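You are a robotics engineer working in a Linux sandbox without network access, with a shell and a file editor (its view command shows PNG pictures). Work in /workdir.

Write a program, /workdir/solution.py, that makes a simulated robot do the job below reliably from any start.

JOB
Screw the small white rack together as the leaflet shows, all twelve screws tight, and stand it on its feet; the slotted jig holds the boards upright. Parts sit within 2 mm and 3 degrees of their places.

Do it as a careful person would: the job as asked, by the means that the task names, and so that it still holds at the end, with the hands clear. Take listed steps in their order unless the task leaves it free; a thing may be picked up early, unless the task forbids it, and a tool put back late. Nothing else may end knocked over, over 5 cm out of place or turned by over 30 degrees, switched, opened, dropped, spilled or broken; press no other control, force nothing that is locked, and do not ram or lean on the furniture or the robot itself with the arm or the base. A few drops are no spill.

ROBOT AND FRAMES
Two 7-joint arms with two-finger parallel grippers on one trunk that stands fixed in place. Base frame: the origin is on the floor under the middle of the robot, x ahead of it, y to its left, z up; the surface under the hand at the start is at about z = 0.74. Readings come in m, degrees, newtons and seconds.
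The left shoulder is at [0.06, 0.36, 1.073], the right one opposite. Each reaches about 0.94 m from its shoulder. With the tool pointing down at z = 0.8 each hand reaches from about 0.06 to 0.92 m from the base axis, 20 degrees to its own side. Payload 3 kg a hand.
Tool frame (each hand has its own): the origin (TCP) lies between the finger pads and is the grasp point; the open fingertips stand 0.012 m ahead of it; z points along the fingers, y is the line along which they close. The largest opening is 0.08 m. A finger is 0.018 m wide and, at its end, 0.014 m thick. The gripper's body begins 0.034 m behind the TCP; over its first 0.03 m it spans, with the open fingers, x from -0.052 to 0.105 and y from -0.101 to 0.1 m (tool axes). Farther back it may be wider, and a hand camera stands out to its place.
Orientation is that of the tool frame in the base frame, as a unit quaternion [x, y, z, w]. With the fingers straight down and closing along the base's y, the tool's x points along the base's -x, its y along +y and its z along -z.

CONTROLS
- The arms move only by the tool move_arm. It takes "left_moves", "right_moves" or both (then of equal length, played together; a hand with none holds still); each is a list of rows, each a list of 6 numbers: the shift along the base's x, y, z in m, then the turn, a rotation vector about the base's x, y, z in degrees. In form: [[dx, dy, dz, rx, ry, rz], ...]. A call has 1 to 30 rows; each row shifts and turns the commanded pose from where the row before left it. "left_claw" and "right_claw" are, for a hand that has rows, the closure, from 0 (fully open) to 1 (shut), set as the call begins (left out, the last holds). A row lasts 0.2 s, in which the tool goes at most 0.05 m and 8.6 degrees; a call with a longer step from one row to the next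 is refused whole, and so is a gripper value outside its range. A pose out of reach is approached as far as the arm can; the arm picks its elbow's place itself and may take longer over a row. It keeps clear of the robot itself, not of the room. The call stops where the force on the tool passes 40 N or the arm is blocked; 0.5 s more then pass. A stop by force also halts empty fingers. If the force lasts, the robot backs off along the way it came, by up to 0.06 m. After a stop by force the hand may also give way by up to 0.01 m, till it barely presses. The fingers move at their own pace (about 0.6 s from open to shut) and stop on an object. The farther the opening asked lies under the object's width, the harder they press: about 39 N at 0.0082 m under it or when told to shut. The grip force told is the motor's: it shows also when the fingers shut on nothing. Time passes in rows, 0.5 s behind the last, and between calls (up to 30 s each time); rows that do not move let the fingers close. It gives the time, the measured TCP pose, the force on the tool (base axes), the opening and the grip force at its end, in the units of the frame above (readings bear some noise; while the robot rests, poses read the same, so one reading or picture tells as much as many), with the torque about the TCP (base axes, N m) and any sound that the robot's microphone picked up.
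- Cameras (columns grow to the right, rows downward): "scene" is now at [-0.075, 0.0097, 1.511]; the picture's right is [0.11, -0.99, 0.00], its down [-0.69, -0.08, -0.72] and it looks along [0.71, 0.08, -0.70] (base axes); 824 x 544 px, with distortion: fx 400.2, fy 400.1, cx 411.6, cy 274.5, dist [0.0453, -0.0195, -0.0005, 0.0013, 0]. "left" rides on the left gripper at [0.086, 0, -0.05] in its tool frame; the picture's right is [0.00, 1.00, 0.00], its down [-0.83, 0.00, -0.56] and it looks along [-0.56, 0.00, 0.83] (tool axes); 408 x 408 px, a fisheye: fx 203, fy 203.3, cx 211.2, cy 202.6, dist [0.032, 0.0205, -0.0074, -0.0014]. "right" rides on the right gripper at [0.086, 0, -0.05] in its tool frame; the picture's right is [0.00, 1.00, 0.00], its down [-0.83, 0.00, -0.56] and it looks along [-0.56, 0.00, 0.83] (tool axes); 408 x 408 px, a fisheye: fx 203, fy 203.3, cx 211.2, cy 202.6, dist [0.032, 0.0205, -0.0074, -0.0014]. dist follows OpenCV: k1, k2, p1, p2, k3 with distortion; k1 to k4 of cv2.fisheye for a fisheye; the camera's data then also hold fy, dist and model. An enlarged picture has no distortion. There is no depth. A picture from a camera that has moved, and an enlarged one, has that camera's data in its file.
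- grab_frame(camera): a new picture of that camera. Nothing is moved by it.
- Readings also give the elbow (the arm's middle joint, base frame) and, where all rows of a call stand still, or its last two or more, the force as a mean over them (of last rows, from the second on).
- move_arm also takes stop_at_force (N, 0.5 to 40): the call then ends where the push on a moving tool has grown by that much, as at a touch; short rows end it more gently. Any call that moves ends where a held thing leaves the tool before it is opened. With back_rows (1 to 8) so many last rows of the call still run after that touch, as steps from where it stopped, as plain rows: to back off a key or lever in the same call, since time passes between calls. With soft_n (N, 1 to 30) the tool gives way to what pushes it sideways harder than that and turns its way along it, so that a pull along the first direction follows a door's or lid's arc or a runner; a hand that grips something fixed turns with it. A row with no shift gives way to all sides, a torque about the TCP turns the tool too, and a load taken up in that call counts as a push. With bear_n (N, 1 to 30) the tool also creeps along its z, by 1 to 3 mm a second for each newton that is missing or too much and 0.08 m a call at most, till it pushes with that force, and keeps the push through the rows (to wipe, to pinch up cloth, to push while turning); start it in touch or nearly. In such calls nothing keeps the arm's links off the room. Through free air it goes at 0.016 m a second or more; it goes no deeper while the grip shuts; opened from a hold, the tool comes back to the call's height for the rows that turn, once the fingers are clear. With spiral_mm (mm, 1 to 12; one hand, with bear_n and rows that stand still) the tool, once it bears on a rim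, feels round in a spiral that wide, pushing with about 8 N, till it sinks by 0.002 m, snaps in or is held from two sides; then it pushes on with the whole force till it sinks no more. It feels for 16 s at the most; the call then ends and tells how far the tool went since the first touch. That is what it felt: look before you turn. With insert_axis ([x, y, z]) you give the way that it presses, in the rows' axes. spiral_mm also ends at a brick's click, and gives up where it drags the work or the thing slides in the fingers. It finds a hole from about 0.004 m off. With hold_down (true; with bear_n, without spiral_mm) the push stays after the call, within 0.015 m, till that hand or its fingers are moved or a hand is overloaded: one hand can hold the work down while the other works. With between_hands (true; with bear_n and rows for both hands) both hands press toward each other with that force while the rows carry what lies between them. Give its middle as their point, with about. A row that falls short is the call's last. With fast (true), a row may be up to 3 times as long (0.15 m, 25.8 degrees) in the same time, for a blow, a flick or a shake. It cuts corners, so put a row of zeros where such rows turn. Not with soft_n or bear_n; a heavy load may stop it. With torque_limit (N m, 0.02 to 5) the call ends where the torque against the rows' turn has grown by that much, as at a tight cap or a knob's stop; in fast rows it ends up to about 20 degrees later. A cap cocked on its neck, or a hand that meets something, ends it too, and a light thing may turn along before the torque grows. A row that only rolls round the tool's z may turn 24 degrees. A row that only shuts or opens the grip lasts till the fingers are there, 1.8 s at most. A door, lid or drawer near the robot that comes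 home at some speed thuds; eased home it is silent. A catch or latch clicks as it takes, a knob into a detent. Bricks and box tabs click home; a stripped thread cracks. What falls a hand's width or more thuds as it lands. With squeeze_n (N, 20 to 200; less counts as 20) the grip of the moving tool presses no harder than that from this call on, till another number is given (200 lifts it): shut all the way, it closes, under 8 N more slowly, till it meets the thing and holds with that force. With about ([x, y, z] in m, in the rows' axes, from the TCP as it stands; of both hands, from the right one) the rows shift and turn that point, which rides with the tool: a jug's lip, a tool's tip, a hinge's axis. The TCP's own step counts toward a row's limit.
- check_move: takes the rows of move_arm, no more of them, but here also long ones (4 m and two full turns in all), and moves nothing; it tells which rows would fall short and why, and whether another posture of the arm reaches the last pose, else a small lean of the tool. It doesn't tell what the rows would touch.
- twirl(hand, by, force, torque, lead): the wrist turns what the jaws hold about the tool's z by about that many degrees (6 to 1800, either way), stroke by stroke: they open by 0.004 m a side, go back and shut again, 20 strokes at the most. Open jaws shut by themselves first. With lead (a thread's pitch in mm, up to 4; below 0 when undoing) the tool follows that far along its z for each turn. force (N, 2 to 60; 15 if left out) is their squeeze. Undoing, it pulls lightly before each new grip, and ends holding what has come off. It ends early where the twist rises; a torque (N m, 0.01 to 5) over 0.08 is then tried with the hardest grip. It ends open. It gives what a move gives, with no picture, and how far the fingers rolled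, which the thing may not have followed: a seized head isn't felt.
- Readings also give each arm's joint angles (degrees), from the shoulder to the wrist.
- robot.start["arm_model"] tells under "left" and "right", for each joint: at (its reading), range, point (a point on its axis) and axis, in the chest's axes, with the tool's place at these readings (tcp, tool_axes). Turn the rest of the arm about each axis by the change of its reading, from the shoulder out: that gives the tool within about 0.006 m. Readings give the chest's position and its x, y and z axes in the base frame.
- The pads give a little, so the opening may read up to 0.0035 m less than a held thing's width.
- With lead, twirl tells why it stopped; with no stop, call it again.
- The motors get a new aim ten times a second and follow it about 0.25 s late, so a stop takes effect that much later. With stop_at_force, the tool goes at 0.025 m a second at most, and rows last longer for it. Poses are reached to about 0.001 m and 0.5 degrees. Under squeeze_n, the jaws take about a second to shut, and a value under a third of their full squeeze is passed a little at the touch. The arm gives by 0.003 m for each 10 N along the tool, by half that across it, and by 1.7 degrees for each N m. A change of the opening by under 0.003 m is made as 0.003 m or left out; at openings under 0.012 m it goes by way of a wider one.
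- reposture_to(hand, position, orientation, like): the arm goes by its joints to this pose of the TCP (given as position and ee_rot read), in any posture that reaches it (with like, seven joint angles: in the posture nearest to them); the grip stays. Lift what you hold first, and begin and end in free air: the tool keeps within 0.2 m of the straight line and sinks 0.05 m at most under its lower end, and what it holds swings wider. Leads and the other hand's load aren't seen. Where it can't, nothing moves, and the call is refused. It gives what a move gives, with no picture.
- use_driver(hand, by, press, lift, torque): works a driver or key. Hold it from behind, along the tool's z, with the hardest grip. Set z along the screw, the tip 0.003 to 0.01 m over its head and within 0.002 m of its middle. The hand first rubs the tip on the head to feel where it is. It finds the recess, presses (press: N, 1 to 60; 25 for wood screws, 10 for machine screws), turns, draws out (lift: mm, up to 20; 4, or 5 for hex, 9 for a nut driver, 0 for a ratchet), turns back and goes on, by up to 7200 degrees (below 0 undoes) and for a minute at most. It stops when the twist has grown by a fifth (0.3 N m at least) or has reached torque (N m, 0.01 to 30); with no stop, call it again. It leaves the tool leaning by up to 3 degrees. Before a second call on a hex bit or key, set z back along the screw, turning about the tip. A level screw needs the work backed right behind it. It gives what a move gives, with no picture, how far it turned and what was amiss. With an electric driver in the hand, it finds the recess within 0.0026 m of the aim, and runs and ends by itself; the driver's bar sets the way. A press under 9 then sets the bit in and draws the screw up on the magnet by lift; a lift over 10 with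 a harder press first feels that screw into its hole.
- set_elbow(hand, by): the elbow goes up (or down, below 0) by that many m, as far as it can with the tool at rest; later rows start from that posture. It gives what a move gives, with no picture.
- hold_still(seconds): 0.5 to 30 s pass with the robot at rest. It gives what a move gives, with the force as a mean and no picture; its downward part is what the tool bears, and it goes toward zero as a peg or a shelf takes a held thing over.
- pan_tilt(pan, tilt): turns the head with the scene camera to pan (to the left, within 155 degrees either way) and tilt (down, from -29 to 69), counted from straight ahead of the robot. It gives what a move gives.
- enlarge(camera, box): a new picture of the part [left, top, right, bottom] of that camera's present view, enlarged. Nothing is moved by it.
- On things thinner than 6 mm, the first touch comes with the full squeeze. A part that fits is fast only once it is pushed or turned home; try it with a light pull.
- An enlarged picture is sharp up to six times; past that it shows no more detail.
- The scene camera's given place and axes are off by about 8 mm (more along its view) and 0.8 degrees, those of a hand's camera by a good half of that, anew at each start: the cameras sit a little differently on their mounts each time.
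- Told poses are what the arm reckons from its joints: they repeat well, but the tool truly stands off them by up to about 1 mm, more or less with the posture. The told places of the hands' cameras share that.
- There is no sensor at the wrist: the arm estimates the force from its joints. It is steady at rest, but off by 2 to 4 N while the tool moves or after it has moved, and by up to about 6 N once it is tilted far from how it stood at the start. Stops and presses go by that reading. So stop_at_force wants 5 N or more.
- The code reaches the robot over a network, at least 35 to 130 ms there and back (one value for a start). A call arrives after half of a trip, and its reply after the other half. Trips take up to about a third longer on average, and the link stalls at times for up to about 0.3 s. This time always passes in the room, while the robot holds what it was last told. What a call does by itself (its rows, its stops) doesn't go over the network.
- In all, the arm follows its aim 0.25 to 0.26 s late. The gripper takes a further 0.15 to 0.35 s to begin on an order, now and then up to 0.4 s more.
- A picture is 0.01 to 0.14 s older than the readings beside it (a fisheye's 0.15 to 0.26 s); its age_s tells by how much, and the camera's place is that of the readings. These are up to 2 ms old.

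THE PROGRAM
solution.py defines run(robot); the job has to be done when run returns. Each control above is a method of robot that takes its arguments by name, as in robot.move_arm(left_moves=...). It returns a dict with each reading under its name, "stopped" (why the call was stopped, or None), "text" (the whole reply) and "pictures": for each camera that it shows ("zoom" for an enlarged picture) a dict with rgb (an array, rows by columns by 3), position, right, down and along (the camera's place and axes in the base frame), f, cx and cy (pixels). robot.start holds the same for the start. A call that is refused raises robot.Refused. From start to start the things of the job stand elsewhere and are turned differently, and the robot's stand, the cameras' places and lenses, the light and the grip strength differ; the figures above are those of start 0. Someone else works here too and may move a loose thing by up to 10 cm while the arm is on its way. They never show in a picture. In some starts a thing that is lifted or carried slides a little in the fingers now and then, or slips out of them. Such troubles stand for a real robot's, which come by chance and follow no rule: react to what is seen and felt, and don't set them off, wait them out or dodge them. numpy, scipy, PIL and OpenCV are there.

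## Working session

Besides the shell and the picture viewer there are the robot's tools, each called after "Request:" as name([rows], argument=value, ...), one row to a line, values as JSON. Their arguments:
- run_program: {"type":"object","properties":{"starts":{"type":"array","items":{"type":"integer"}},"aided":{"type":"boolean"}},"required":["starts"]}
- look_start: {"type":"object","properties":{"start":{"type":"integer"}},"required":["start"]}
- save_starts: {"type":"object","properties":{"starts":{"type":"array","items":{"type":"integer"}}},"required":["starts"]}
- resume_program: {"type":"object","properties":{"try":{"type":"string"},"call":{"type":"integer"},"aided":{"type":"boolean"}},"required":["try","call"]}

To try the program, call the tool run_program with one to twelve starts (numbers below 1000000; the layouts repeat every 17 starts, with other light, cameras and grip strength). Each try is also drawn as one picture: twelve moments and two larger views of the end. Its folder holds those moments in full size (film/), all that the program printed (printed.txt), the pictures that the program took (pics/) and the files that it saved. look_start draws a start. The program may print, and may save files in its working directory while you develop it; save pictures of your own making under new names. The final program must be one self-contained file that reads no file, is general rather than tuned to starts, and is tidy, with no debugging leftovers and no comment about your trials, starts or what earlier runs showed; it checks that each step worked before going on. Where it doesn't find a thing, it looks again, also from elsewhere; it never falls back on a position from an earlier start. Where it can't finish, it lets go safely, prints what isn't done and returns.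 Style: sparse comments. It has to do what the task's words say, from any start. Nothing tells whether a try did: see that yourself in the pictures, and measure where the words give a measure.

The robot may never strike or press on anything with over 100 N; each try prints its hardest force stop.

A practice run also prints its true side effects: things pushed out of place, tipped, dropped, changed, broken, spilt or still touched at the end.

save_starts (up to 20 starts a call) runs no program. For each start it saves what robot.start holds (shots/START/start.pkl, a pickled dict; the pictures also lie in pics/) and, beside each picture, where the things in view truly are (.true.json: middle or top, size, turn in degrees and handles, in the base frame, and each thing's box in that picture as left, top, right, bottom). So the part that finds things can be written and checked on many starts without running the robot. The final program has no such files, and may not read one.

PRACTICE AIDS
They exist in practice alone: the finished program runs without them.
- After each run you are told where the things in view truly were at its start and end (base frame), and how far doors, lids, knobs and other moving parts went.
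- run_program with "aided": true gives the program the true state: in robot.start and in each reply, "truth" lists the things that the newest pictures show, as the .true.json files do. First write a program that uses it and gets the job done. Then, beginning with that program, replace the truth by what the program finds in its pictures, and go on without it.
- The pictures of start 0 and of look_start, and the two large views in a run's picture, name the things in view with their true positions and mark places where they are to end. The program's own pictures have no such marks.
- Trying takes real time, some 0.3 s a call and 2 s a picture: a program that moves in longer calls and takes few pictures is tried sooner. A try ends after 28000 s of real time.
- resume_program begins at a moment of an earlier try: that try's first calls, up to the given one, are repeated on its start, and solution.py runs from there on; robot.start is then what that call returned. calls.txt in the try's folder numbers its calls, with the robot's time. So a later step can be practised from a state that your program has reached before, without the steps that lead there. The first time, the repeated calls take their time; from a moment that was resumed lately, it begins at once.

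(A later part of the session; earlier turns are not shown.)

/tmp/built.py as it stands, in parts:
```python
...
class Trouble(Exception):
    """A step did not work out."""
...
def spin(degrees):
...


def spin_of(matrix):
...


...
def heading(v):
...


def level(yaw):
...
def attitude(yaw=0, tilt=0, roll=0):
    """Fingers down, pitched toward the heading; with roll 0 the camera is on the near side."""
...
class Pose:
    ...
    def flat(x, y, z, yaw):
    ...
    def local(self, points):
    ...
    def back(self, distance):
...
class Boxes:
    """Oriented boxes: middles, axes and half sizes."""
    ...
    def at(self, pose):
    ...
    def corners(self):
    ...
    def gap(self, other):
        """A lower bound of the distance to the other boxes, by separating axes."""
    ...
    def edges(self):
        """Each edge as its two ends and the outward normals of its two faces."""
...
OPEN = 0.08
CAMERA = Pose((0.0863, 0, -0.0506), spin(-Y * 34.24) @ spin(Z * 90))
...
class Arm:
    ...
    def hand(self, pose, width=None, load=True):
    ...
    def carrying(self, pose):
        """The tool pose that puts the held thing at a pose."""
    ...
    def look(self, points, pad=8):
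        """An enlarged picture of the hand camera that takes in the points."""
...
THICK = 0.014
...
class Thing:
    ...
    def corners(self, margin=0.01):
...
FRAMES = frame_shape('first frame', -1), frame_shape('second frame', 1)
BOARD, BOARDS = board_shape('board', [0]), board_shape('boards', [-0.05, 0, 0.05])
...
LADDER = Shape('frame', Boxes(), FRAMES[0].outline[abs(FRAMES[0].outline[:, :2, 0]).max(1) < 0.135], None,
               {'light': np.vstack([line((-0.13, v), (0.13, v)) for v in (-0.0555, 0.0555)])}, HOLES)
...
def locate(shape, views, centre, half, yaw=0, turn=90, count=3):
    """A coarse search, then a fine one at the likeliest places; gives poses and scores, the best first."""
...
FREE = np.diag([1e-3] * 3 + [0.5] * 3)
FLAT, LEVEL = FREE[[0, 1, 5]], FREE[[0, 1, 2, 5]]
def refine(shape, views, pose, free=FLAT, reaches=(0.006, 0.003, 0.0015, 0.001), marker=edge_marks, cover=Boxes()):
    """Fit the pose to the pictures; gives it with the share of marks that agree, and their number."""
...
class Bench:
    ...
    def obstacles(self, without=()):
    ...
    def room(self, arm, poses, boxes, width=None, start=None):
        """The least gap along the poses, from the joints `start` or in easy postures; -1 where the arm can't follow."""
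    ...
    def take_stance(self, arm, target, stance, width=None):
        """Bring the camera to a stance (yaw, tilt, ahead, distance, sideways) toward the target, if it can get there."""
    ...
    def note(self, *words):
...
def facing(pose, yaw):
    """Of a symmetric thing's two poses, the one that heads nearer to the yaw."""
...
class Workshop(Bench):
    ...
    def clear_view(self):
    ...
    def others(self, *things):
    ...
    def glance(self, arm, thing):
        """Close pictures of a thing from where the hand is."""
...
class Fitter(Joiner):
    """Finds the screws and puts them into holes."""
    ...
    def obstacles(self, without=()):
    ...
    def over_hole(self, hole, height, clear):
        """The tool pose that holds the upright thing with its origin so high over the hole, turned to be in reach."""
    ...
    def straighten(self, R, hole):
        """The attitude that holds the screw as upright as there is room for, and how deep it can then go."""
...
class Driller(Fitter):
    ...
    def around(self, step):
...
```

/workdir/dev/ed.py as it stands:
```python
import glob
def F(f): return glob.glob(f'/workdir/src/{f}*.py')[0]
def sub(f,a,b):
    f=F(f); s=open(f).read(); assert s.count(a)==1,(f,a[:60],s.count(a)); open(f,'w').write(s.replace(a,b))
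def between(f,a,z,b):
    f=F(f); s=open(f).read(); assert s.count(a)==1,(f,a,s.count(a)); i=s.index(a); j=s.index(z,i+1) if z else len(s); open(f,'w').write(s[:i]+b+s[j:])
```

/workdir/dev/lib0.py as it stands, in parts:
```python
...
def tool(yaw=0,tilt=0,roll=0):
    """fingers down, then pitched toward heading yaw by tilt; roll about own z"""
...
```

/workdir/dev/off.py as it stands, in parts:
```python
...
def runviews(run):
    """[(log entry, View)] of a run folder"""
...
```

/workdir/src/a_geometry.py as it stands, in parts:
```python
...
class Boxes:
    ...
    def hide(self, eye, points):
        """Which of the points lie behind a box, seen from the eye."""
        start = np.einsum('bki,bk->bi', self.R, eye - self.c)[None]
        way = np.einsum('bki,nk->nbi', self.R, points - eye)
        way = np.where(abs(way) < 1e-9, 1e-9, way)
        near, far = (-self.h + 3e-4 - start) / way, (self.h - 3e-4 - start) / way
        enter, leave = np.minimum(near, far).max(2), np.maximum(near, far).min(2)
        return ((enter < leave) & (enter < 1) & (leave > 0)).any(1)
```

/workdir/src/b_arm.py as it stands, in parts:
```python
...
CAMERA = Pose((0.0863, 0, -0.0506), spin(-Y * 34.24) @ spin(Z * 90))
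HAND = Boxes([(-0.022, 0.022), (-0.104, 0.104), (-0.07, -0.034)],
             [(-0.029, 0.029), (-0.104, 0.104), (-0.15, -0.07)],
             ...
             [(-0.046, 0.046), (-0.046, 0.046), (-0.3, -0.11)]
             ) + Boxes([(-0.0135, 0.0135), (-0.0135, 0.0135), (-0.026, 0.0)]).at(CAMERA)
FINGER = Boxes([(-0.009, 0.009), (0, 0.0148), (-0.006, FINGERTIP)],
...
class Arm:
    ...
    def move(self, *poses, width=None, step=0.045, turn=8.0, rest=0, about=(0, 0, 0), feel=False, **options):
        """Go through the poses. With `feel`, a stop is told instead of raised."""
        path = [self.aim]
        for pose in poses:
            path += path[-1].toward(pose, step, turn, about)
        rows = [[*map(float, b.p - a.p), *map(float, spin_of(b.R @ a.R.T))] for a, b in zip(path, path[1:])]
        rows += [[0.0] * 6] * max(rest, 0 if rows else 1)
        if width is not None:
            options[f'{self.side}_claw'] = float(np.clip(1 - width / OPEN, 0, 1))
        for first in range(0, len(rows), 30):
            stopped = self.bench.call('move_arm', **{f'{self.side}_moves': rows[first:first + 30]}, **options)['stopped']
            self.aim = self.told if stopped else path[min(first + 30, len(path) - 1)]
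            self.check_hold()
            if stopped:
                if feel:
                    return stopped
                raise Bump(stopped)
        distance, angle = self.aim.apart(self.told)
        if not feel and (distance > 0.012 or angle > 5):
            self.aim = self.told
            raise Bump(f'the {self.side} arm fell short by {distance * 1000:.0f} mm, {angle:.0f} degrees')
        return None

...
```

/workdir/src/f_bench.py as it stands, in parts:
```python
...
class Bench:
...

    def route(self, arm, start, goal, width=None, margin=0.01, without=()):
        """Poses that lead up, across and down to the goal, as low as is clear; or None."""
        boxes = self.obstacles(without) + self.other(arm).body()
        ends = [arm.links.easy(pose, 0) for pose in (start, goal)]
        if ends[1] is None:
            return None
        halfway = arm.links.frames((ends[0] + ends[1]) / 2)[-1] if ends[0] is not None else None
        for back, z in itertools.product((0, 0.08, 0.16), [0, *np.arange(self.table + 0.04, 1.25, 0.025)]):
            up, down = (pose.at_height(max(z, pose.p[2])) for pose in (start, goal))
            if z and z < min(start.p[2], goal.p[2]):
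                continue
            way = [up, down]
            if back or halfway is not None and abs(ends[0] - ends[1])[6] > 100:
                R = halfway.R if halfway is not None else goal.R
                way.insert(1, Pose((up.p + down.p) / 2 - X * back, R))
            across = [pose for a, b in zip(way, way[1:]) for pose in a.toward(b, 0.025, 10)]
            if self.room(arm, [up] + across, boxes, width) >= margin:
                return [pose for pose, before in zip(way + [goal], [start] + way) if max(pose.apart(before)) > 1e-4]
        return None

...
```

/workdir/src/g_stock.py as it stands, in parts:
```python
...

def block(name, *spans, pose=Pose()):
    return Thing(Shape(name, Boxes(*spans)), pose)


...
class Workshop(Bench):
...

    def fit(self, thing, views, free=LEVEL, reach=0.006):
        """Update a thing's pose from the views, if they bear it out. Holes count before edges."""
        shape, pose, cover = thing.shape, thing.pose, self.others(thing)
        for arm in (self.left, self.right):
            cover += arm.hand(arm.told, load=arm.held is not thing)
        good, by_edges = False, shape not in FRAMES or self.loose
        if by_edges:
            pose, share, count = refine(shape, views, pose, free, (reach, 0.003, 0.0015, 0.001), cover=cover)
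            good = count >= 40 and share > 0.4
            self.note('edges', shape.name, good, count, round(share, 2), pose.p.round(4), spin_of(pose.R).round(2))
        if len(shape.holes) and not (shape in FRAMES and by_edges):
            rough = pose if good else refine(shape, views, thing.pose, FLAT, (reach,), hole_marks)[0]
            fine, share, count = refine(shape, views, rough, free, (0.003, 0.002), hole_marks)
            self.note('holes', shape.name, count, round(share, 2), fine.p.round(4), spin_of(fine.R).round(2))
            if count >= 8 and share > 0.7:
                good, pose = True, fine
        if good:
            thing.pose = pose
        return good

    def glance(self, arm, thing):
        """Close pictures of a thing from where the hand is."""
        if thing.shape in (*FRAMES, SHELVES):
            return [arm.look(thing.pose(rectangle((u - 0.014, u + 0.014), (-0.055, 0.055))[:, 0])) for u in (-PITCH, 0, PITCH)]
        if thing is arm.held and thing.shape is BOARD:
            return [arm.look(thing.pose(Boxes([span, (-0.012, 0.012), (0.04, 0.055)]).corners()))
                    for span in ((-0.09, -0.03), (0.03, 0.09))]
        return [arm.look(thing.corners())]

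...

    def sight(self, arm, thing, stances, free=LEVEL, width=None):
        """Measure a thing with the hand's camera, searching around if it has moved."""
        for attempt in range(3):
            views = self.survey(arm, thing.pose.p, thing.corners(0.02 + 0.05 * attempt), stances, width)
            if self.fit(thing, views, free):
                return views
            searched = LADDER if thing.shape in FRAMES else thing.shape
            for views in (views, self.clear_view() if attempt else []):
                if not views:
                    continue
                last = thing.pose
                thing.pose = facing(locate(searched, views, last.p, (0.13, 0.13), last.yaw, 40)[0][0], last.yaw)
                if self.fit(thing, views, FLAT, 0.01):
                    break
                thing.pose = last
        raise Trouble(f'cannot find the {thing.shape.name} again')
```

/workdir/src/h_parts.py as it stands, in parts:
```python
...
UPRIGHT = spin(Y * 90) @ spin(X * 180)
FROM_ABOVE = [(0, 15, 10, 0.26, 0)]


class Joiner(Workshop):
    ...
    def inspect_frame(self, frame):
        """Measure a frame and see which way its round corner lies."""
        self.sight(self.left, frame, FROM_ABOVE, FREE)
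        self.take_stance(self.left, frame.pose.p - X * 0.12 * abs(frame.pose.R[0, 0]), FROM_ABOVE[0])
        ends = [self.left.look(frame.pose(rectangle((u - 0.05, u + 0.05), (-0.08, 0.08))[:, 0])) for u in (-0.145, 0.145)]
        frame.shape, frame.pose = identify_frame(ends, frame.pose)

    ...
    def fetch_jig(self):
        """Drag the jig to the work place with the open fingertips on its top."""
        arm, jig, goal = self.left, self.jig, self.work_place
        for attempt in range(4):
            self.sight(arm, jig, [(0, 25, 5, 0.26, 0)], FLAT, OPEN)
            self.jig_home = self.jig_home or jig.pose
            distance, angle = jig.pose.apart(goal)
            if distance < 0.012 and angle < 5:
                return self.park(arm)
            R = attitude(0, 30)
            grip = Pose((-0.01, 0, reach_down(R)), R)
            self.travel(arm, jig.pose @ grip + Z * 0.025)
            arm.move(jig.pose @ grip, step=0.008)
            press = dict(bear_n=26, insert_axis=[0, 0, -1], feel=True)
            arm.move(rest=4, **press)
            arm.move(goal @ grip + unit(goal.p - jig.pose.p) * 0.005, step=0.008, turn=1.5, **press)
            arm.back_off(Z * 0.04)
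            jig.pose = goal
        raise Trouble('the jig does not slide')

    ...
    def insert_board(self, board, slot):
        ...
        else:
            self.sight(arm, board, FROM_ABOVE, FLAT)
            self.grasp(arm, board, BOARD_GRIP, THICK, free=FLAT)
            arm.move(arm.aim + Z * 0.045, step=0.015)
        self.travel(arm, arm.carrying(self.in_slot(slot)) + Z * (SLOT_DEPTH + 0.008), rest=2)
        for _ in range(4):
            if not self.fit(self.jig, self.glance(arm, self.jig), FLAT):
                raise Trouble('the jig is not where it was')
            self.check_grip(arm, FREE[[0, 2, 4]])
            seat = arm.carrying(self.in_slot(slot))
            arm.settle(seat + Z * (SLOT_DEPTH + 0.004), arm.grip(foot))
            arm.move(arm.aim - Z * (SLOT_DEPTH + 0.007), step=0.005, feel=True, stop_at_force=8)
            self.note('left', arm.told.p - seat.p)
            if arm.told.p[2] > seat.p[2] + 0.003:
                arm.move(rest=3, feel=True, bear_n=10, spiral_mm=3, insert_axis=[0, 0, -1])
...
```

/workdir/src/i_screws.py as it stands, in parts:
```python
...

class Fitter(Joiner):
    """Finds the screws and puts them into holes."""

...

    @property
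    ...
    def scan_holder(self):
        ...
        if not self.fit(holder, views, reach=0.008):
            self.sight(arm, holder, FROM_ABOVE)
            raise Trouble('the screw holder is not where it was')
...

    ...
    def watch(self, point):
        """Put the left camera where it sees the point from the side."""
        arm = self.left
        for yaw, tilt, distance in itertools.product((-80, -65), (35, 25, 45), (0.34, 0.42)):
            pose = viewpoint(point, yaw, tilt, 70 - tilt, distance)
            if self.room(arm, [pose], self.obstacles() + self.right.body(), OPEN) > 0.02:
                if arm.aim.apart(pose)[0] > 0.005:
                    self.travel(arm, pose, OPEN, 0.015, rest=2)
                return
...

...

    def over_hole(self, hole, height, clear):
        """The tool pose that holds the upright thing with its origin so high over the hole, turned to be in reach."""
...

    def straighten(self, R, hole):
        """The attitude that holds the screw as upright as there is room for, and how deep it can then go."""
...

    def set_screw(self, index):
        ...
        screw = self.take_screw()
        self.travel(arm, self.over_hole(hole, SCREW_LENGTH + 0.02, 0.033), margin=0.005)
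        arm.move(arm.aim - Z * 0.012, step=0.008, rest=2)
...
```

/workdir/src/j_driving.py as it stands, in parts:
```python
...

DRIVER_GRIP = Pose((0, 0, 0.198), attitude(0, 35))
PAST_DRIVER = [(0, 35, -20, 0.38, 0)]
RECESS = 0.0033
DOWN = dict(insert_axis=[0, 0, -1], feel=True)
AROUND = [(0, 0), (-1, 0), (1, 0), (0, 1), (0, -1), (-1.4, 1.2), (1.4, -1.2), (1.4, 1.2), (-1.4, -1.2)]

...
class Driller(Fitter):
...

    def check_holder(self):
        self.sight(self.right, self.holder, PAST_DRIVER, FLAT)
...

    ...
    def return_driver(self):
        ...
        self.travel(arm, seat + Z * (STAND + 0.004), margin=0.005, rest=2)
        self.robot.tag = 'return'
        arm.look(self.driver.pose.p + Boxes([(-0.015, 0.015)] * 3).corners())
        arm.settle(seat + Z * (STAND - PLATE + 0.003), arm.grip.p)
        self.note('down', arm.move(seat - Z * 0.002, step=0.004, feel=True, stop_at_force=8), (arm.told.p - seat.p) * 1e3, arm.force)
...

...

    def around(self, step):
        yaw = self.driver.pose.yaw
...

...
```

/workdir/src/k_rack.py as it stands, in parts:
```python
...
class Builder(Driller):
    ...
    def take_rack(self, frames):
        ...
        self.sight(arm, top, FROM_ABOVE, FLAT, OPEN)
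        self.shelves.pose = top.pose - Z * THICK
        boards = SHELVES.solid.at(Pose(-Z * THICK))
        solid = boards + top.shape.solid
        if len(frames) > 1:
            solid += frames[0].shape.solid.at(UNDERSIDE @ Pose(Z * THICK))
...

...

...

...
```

```bash
cd /workdir; cat > /tmp/t.py <<'EOF'
exec(open('/workdir/dev/off.py').read())
import re
for s in (18,20,27):
    run=f'/workdir/runs/042_start{s}'; V=runviews(run); N=open(run+'/notes.txt').read().split('STEP 6')[1].split('STEP 7')[0].split('\n')
    for i,l in enumerate(N):
        if ' left [' not in l: continue
        def parse(x):
            a=re.findall(r'\[([^\]]*)\]',x); return Pose(np.array(a[0].split(),float),spin(np.array(a[1].split(),float))),int(x.split('#')[1].split()[0])
        b,n=parse(N[i-1]); jig,nj=parse(N[i-2]); vs=[v for e,v in V if e['n'] in (n-1,n)]; vj=[v for e,v in V if e['n']==nj]
        b2,sh,c=refine(BOARD,vs,b,FREE[[0,1,2,4,5]],(0.003,0.0015,0.001))
        foot=X*0.085; tool=vs[0].tool
        print(s,n,'foot shift',((b2(foot)-b(foot))*1e3).round(1),round(sh,2),'grip y',(tool.local(b([foot,[0,0,0]]))[:,1]*1e3).round(1),(tool.local(b2([foot,[0,0,0]]))[:,1]*1e3).round(1),'yaw',round(np.degrees(tool.R[:,1]@b.R[:,2]),2),l.split('left')[1],N[i+1].split('spiral')[1] if 'spiral' in N[i+1] else '')
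EOF
python /tmp/t.py; grep -n "" runs/042_start27/calls.txt | sed -n 616,623p
```

```text
18 503 foot shift [ 0.9 -0.7  0.5] 0.86 grip y [0.1 0.6] [0.9 0.7] yaw -0.01  [ 0.0004 -0.0001 -0.0007] 
18 526 foot shift [ 0.  -0.2 -0.2] 0.8 grip y [0.7 0.6] [0.9 0.7] yaw 0.01  [ 0.0004 -0.      0.0256]  [ 0.0026 -0.0014 -0.0018]
18 550 foot shift [ 0.7 -0.9  0.3] 0.75 grip y [0.  0.1] [0.9 0.8] yaw -0.11  [ 0.0004 -0.0009 -0.002 ] 
18 571 foot shift [ 2.1 -0.5  1. ] 0.76 grip y [0.2 0.1] [0.9 0.7] yaw 0.01  [-0.0001 -0.0004  0.0237]  [-0.0144 -0.0008  0.0064]
18 581 foot shift [ 0.6 -0.6  0.2] 0.82 grip y [0.2 0.1] [0.8 0.7] yaw 0.01  [ 0.0002 -0.0005 -0.0008] 
20 413 foot shift [0.3 0.2 0.3] 0.92 grip y [0.6 0.3] [0.4 0.3] yaw 0.3  [-0.0012 -0.0004  0.0267]  [ 0.0009 -0.0007 -0.0023]
20 436 foot shift [ 0.1 -1.2  0.1] 0.84 grip y [-0.4 -0.2] [0.8 0.5] yaw 0.04  [ 0.0005 -0.     -0.0025] 
20 458 foot shift [-0.2 -0.2 -0.1] 0.91 grip y [0.2 0.2] [0.4 0.3] yaw 0.15  [ 0.0008 -0.0006 -0.0018] 
27 344 foot shift [ 0.2 -0.2 -0.5] 0.81 grip y [0.7 0.7] [0.9 1. ] yaw -0.25  [-0.0004 -0.0004 -0.0016] 
27 367 foot shift [ 0.3 -0.3 -0.9] 0.8 grip y [-0.3 -0.1] [-0.   0.4] yaw 0.31  [ 0.0006 -0.0007  0.0265]  [-0.0016 -0.001  -0.0009]
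27 391 foot shift [ 0.1  0.  -1.9] 0.81 grip y [-1.  -0.7] [-1. -0.] yaw 0.19  [-0.     -0.001   0.0302]  [-0.0014 -0.0016  0.0002]
27 415 foot shift [ 1.3 -0.9 -1.6] 0.84 grip y [-0.1 -0.1] [1.  0.9] yaw -0.13  [ 0.0002 -0.0009  0.0279]  [ 0.0027 -0.0013  0.    ]
27 438 foot shift [ 0.1 -0.1 -0.7] 0.85 grip y [0.8 0.5] [0.8 0.8] yaw -0.04  [ 0.0006 -0.0003 -0.0007] 
616:616 899.8 s move_arm
617:617 902.6 s move_arm
618:618 903.9 s move_arm
619:619 908.9 s move_arm
620:620 910.2 s move_arm
621:621 912.0 s move_arm
622:622 915.1 s reposture_to
623:623 917.4 s move_arm
```

```bash
cd /workdir; python - <<'EOF'
exec(open('/workdir/dev/ed.py').read())
# hand model, eye inside own box, aim after pressing
sub('b_','Boxes([(-0.0135, 0.0135), (-0.0135, 0.0135), (-0.026, 0.0)]).at(CAMERA)','Boxes([(-0.0135, 0.0135), (-0.0135, 0.0135), (-0.026, -0.004)]).at(CAMERA)')
sub('b_','(-0.104, 0.104), (-0.07, -0.034)]','(-0.104, 0.104), (-0.07, -0.0355)]')
sub('a_','''        """Which of the points lie behind a box, seen from the eye."""''','''        """Which of the points lie behind a box, seen from the eye; a box right at the eye is the camera's own."""''')
sub('a_','''        return ((enter < leave) & (enter < 1) & (leave > 0)).any(1)''','''        return ((enter < leave) & (enter < 1) & (enter * np.linalg.norm(way, axis=2) > 0.015)).any(1)''')
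sub('b_','''            self.aim = self.told if stopped else path''','''            self.aim = self.told if stopped or 'bear_n' in options else path''')
sub('f_','''    def route(self,''','''    def headroom(self, arm, pose, boxes, width=None):
        """The least gap of the hand and arm on their way straight down to a pose."""
        column = [pose + Z * z for z in np.arange(0, 0.2, 0.015)]
        hands = sum((arm.hand(above, width, load=False) for above in column), Boxes())
        return min(hands.gap(boxes), self.room(arm, column[::4], boxes, width))

    def route(self,''')
between('g_','    def fit(self','    def glance(','''    def measure(self, thing, pose, views, free, reach):
        """How well the views bear out a thing near a pose (0: not at all), and the pose. Holes count before edges."""
        shape, cover, support = thing.shape, self.others(thing), 0
        for arm in (self.left, self.right):
            cover += arm.hand(arm.told, load=arm.held is not thing)
        if shape not in FRAMES or self.loose:
            fitted, share, count = refine(shape, views, pose, free, (reach, 0.003, 0.0015, 0.001), cover=cover)
            self.note('edges', shape.name, count, round(share, 2), fitted.p.round(4), spin_of(fitted.R).round(2))
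            if count >= 40 and share > 0.4:
                support, pose = count, fitted
        if len(shape.holes) and not (shape in FRAMES and self.loose):
            rough = pose if support else refine(shape, views, pose, FLAT, (reach,), hole_marks)[0]
            fitted, share, count = refine(shape, views, rough, free, (0.003, 0.002), hole_marks)
            self.note('holes', shape.name, count, round(share, 2), fitted.p.round(4), spin_of(fitted.R).round(2))
            if count >= 8 and share > 0.7:
                support, pose = support + 10 * count, fitted
        return support, pose

    def fit(self, thing, views, free=LEVEL, reach=0.006):
        """Update a thing's pose from the views, if they bear it out."""
        support, thing.pose = self.measure(thing, thing.pose, views, free, reach)
        return support > 0

''')
between('g_','    def sight(',None,'''    def relocate(self, thing, views):
        """Search around where a thing was; of like-looking places the best borne out one counts."""
        last = thing.pose
        found = locate(LADDER if thing.shape in FRAMES else thing.shape, views, last.p, (0.13, 0.13), last.yaw, 40)
        support, pose = max((self.measure(thing, facing(pose, last.yaw), views, FLAT, 0.01) for pose, _ in found),
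                            key=lambda measured: measured[0])
        if support:
            thing.pose = pose

    def sight(self, arm, thing, stance, free=LEVEL, width=None):
        """Measure a thing with the hand's camera, searching for it if it has moved; gives the views."""
        for attempt in range(4):
            if attempt == 2:
                self.relocate(thing, self.clear_view())
            elif attempt:
                self.take_stance(arm, thing.pose.p, FROM_AFAR, width)
                self.relocate(thing, [arm.look(thing.corners(0.08))])
            if self.take_stance(arm, thing.pose.p, stance, width) and self.fit(thing, views := self.glance(arm, thing), free):
                return views
        raise Trouble(f'cannot find the {thing.shape.name} again')
''')
sub('g_','''def block(name''','''FROM_ABOVE, FROM_CLOSE, FROM_AFAR = (0, 15, 10, 0.26, 0), (0, 15, -3, 0.17, 0), (0, 20, 10, 0.38, 0)


def block(name''')
sub('g_','''        return [arm.look(thing.corners())]''','''        return [arm.look(thing.corners(0.015))]''')
sub('h_','FROM_ABOVE = [(0, 15, 10, 0.26, 0)]\n','')
sub('h_','FROM_ABOVE[0])','FROM_ABOVE)')
sub('h_','[(0, 25, 5, 0.26, 0)], FLAT','(0, 25, 5, 0.26, 0), FLAT')
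sub('h_','FREE[[0, 2, 4]]','FREE[[0, 1, 2, 4, 5]]')
sub('h_','''        arm = self.left
        self.sight(arm, thing, [(0, 15, -3, 0.17, 0)], FLAT, OPEN)
        views = self.glance(arm, thing)
        if not self.fit(thing, views, FLAT):
            raise Trouble(f'cannot measure the {thing.shape.name}')
''','''        views = self.sight(self.left, thing, FROM_CLOSE, FLAT, OPEN)
''')
sub('k_','''        self.shelves.pose = top.pose - Z * THICK
''','''        self.shelves.pose = top.pose - Z * THICK
        if not self.jig_free:
            self.jig.pose = Pose.flat(*top.pose.p[:2], self.jig.pose.p[2], top.pose.yaw - 90)
''')
# the driver's handling moves before the screws
s=open(F('j_')).read()
i=s.index('    def check_holder'); k=s.index('    def around(')
body=s[i:k]; open(F('j_'),'w').write(s[:i]+s[k:])
sub('j_','''DRIVER_GRIP = Pose((0, 0, 0.198), attitude(0, 35))
PAST_DRIVER = [(0, 35, -20, 0.38, 0)]
''','')
sub('j_','''DOWN = dict(insert_axis=[0, 0, -1], feel=True)
''','')
body=body.replace('''        self.robot.tag = 'return'
        arm.look(self.driver.pose.p + Boxes([(-0.015, 0.015)] * 3).corners())
''','')
open('/workdir/src/hh_driver.py','w').write('''

# ---------------------------------------------------------------- the electric driver

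DRIVER_GRIP = Pose((0, 0, 0.198), attitude(0, 35))
PAST_DRIVER = (0, 35, -20, 0.38, 0)
DOWN = dict(insert_axis=[0, 0, -1], feel=True)


class Toolkeeper(Joiner):
    """Takes the electric driver, aims it and puts it back."""

'''+body+'''    def upright_over(self, place, height, clear):
        """The tool pose that holds the upright thing with its origin so high over a place, turned to be in reach."""
        arm, boxes = self.right, self.obstacles() + self.left.body()
        bearing = heading(place - arm.links.shoulder)
        for yaw in bearing + np.array([-15, -5, -25, 5, -35, 15]):
            pose = arm.carrying(Pose.flat(*(place + Z * height), yaw))
            if (self.room(arm, [pose + level(bearing) * 0.008], Boxes()) > 0
                    and arm.hand(pose - Z * clear, load=False).gap(boxes) > 0.004):
                return pose
        raise Trouble('the place is out of reach')
''')
between('i_','    def over_hole(','    def straighten(','')
for f in ('i_','j_'):
    p=F(f); s=open(p).read().replace('self.over_hole(','self.upright_over(').replace('class Fitter(Joiner)','class Fitter(Toolkeeper)'); open(p,'w').write(s)
EOF
ls src; cat src/hh_driver.py | head -70; python - <<'EOF'
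import glob; print(sorted(glob.glob('/workdir/src/[a-y]_*.py')))
EOF
```

```text
a_geometry.py
b_arm.py
c_view.py
d_shapes.py
e_find.py
e_screws.py
f_bench.py
g_stock.py
h_parts.py
hh_driver.py
i_screws.py
j_driving.py
k_rack.py


# ---------------------------------------------------------------- the electric driver

DRIVER_GRIP = Pose((0, 0, 0.198), attitude(0, 35))
PAST_DRIVER = (0, 35, -20, 0.38, 0)
DOWN = dict(insert_axis=[0, 0, -1], feel=True)


class Toolkeeper(Joiner):
    """Takes the electric driver, aims it and puts it back."""

    def check_holder(self):
        self.sight(self.right, self.holder, PAST_DRIVER, FLAT)
        self.hand_driver.pose = self.holder.pose

    def take_driver(self):
        arm, driver = self.right, self.driver
        if arm.held is not driver:
            self.check_holder()
            driver.pose = self.holder.pose @ Pose(DRIVER_HOLE)
            goal = driver.pose @ DRIVER_GRIP
            self.travel(arm, goal - goal.R[:, 2] * 0.06, width=0.066)
            arm.move(goal, step=0.01, stop_at_force=10)
            arm.settle(goal, tries=1)
            arm.take(driver, 0.042, squeeze_n=200)
        arm.move(arm.aim + Z * (self.table + STAND + 0.013 - self.bit()[2]), step=0.008, stop_at_force=20)

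    def return_driver(self):
        arm = self.right
        self.check_holder()
        seat = arm.carrying(self.holder.pose @ Pose(DRIVER_HOLE))
        self.travel(arm, seat + Z * (STAND + 0.004), margin=0.005, rest=2)
        arm.settle(seat + Z * (STAND - PLATE + 0.003), arm.grip.p)
        self.note('down', arm.move(seat - Z * 0.002, step=0.004, feel=True, stop_at_force=8), (arm.told.p - seat.p) * 1e3, arm.force)
        if arm.told.p[2] > seat.p[2] + 0.01:
            arm.move(rest=3, bear_n=7, spiral_mm=4, **DOWN)
            self.note('spiral', (arm.told.p - seat.p) * 1e3)
        if arm.told.p[2] > seat.p[2] + 0.01:
            arm.back_off(Z * (seat.p[2] + STAND + 0.01 - arm.told.p[2]), step=0.008)
            raise Trouble('the driver does not go into its stand')
        arm.release(0.066)
        arm.back_off(-seat.R[:, 2] * 0.06, step=0.015)

    def bit(self):
        return self.right.told(self.right.grip.p)

    def aim_bit(self, place):
        arm = self.right
        arm.settle(Pose.holding(arm.grip.p, place, arm.aim.R), arm.grip.p)

    def upright_over(self, place, height, clear):
        """The tool pose that holds the upright thing with its origin so high over a place, turned to be in reach."""
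        arm, boxes = self.right, self.obstacles() + self.left.body()
        bearing = heading(place - arm.links.shoulder)
        for yaw in bearing + np.array([-15, -5, -25, 5, -35, 15]):
            pose = arm.carrying(Pose.flat(*(place + Z * height), yaw))
            if (self.room(arm, [pose + level(bearing) * 0.008], Boxes()) > 0
                    and arm.hand(pose - Z * clear, load=False).gap(boxes) > 0.004):
                return pose
        raise Trouble('the place is out of reach')
['/workdir/src/a_geometry.py', '/workdir/src/b_arm.py', '/workdir/src/c_view.py', '/workdir/src/d_shapes.py', '/workdir/src/e_find.py', '/workdir/src/e_screws.py', '/workdir/src/f_bench.py', '/workdir/src/g_stock.py', '/workdir/src/h_parts.py', '/workdir/src/i_screws.py', '/workdir/src/j_driving.py', '/workdir/src/k_rack.py']
```

```bash
cd /workdir; ls src dev; wc -l src/*.py; cat dev/full.sh dev/b.sh dev/ed.py
```

```text
dev:
b.sh
bench0.py
e.sh
ed.py
full.sh
kin0.py
layouts.py
lib0.py
mont.py
more0.py
off.py
old_i.py
rec.py
show.py
view0.py
x.sh

src:
a_geometry.py
b_arm.py
c_view.py
d_shapes.py
e_find.py
e_screws.py
f_bench.py
g_stock.py
h_parts.py
hh_driver.py
i_screws.py
j_driving.py
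k_rack.py
   199 src/a_geometry.py
   232 src/b_arm.py
    56 src/c_view.py
   125 src/d_shapes.py
   195 src/e_find.py
   111 src/e_screws.py
   220 src/f_bench.py
   160 src/g_stock.py
   174 src/h_parts.py
    61 src/hh_driver.py
   367 src/i_screws.py
   137 src/j_driving.py
   133 src/k_rack.py
  2170 total
#!/bin/bash
# full.sh [ck first-step [last-step]] : dev build that runs the steps with checkpoints
cd /workdir
dev/b.sh $1 <<EOT
def run(robot):
    j=restore(robot,CK) if 'CK' in globals() else fresh(robot,Builder)
    def go():
        steps=j.steps()
        for k in range(${2:-0},${3:-14}):
            name,step=steps[k]; j.robot.tag=f's{k}'; j.note('STEP',k,name,'cpu',round(time.process_time()),'wall',time.strftime('%H:%M:%S'))
            j.persist(step,tries={0:1,3:10,5:10,6:1,8:1,11:1}.get(k,4))
            checkpoint(j,k+1)
        print('DONE')
    guarded(j,go)
EOT
#!/bin/bash
# b.sh [checkpoint.pkl] <<< code : all src + dev helpers + CK + stdin -> solution.py
cd /workdir; { cat src/[a-y]_*.py dev/rec.py; if [ -n "$1" ]; then python -c "import base64,zlib,sys;print('CK=zlib.decompress(base64.b64decode(%r))'%base64.b64encode(zlib.compress(open('$1','rb').read())).decode())"; fi; cat -; } > solution.py; python -m py_compile solution.py
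import glob
def F(f): return glob.glob(f'/workdir/src/{f}*.py')[0]
def sub(f,a,b):
    f=F(f); s=open(f).read(); assert s.count(a)==1,(f,a[:60],s.count(a)); open(f,'w').write(s.replace(a,b))
def between(f,a,z,b):
    f=F(f); s=open(f).read(); assert s.count(a)==1,(f,a,s.count(a)); i=s.index(a); j=s.index(z,i+1) if z else len(s); open(f,'w').write(s[:i]+b+s[j:])
```

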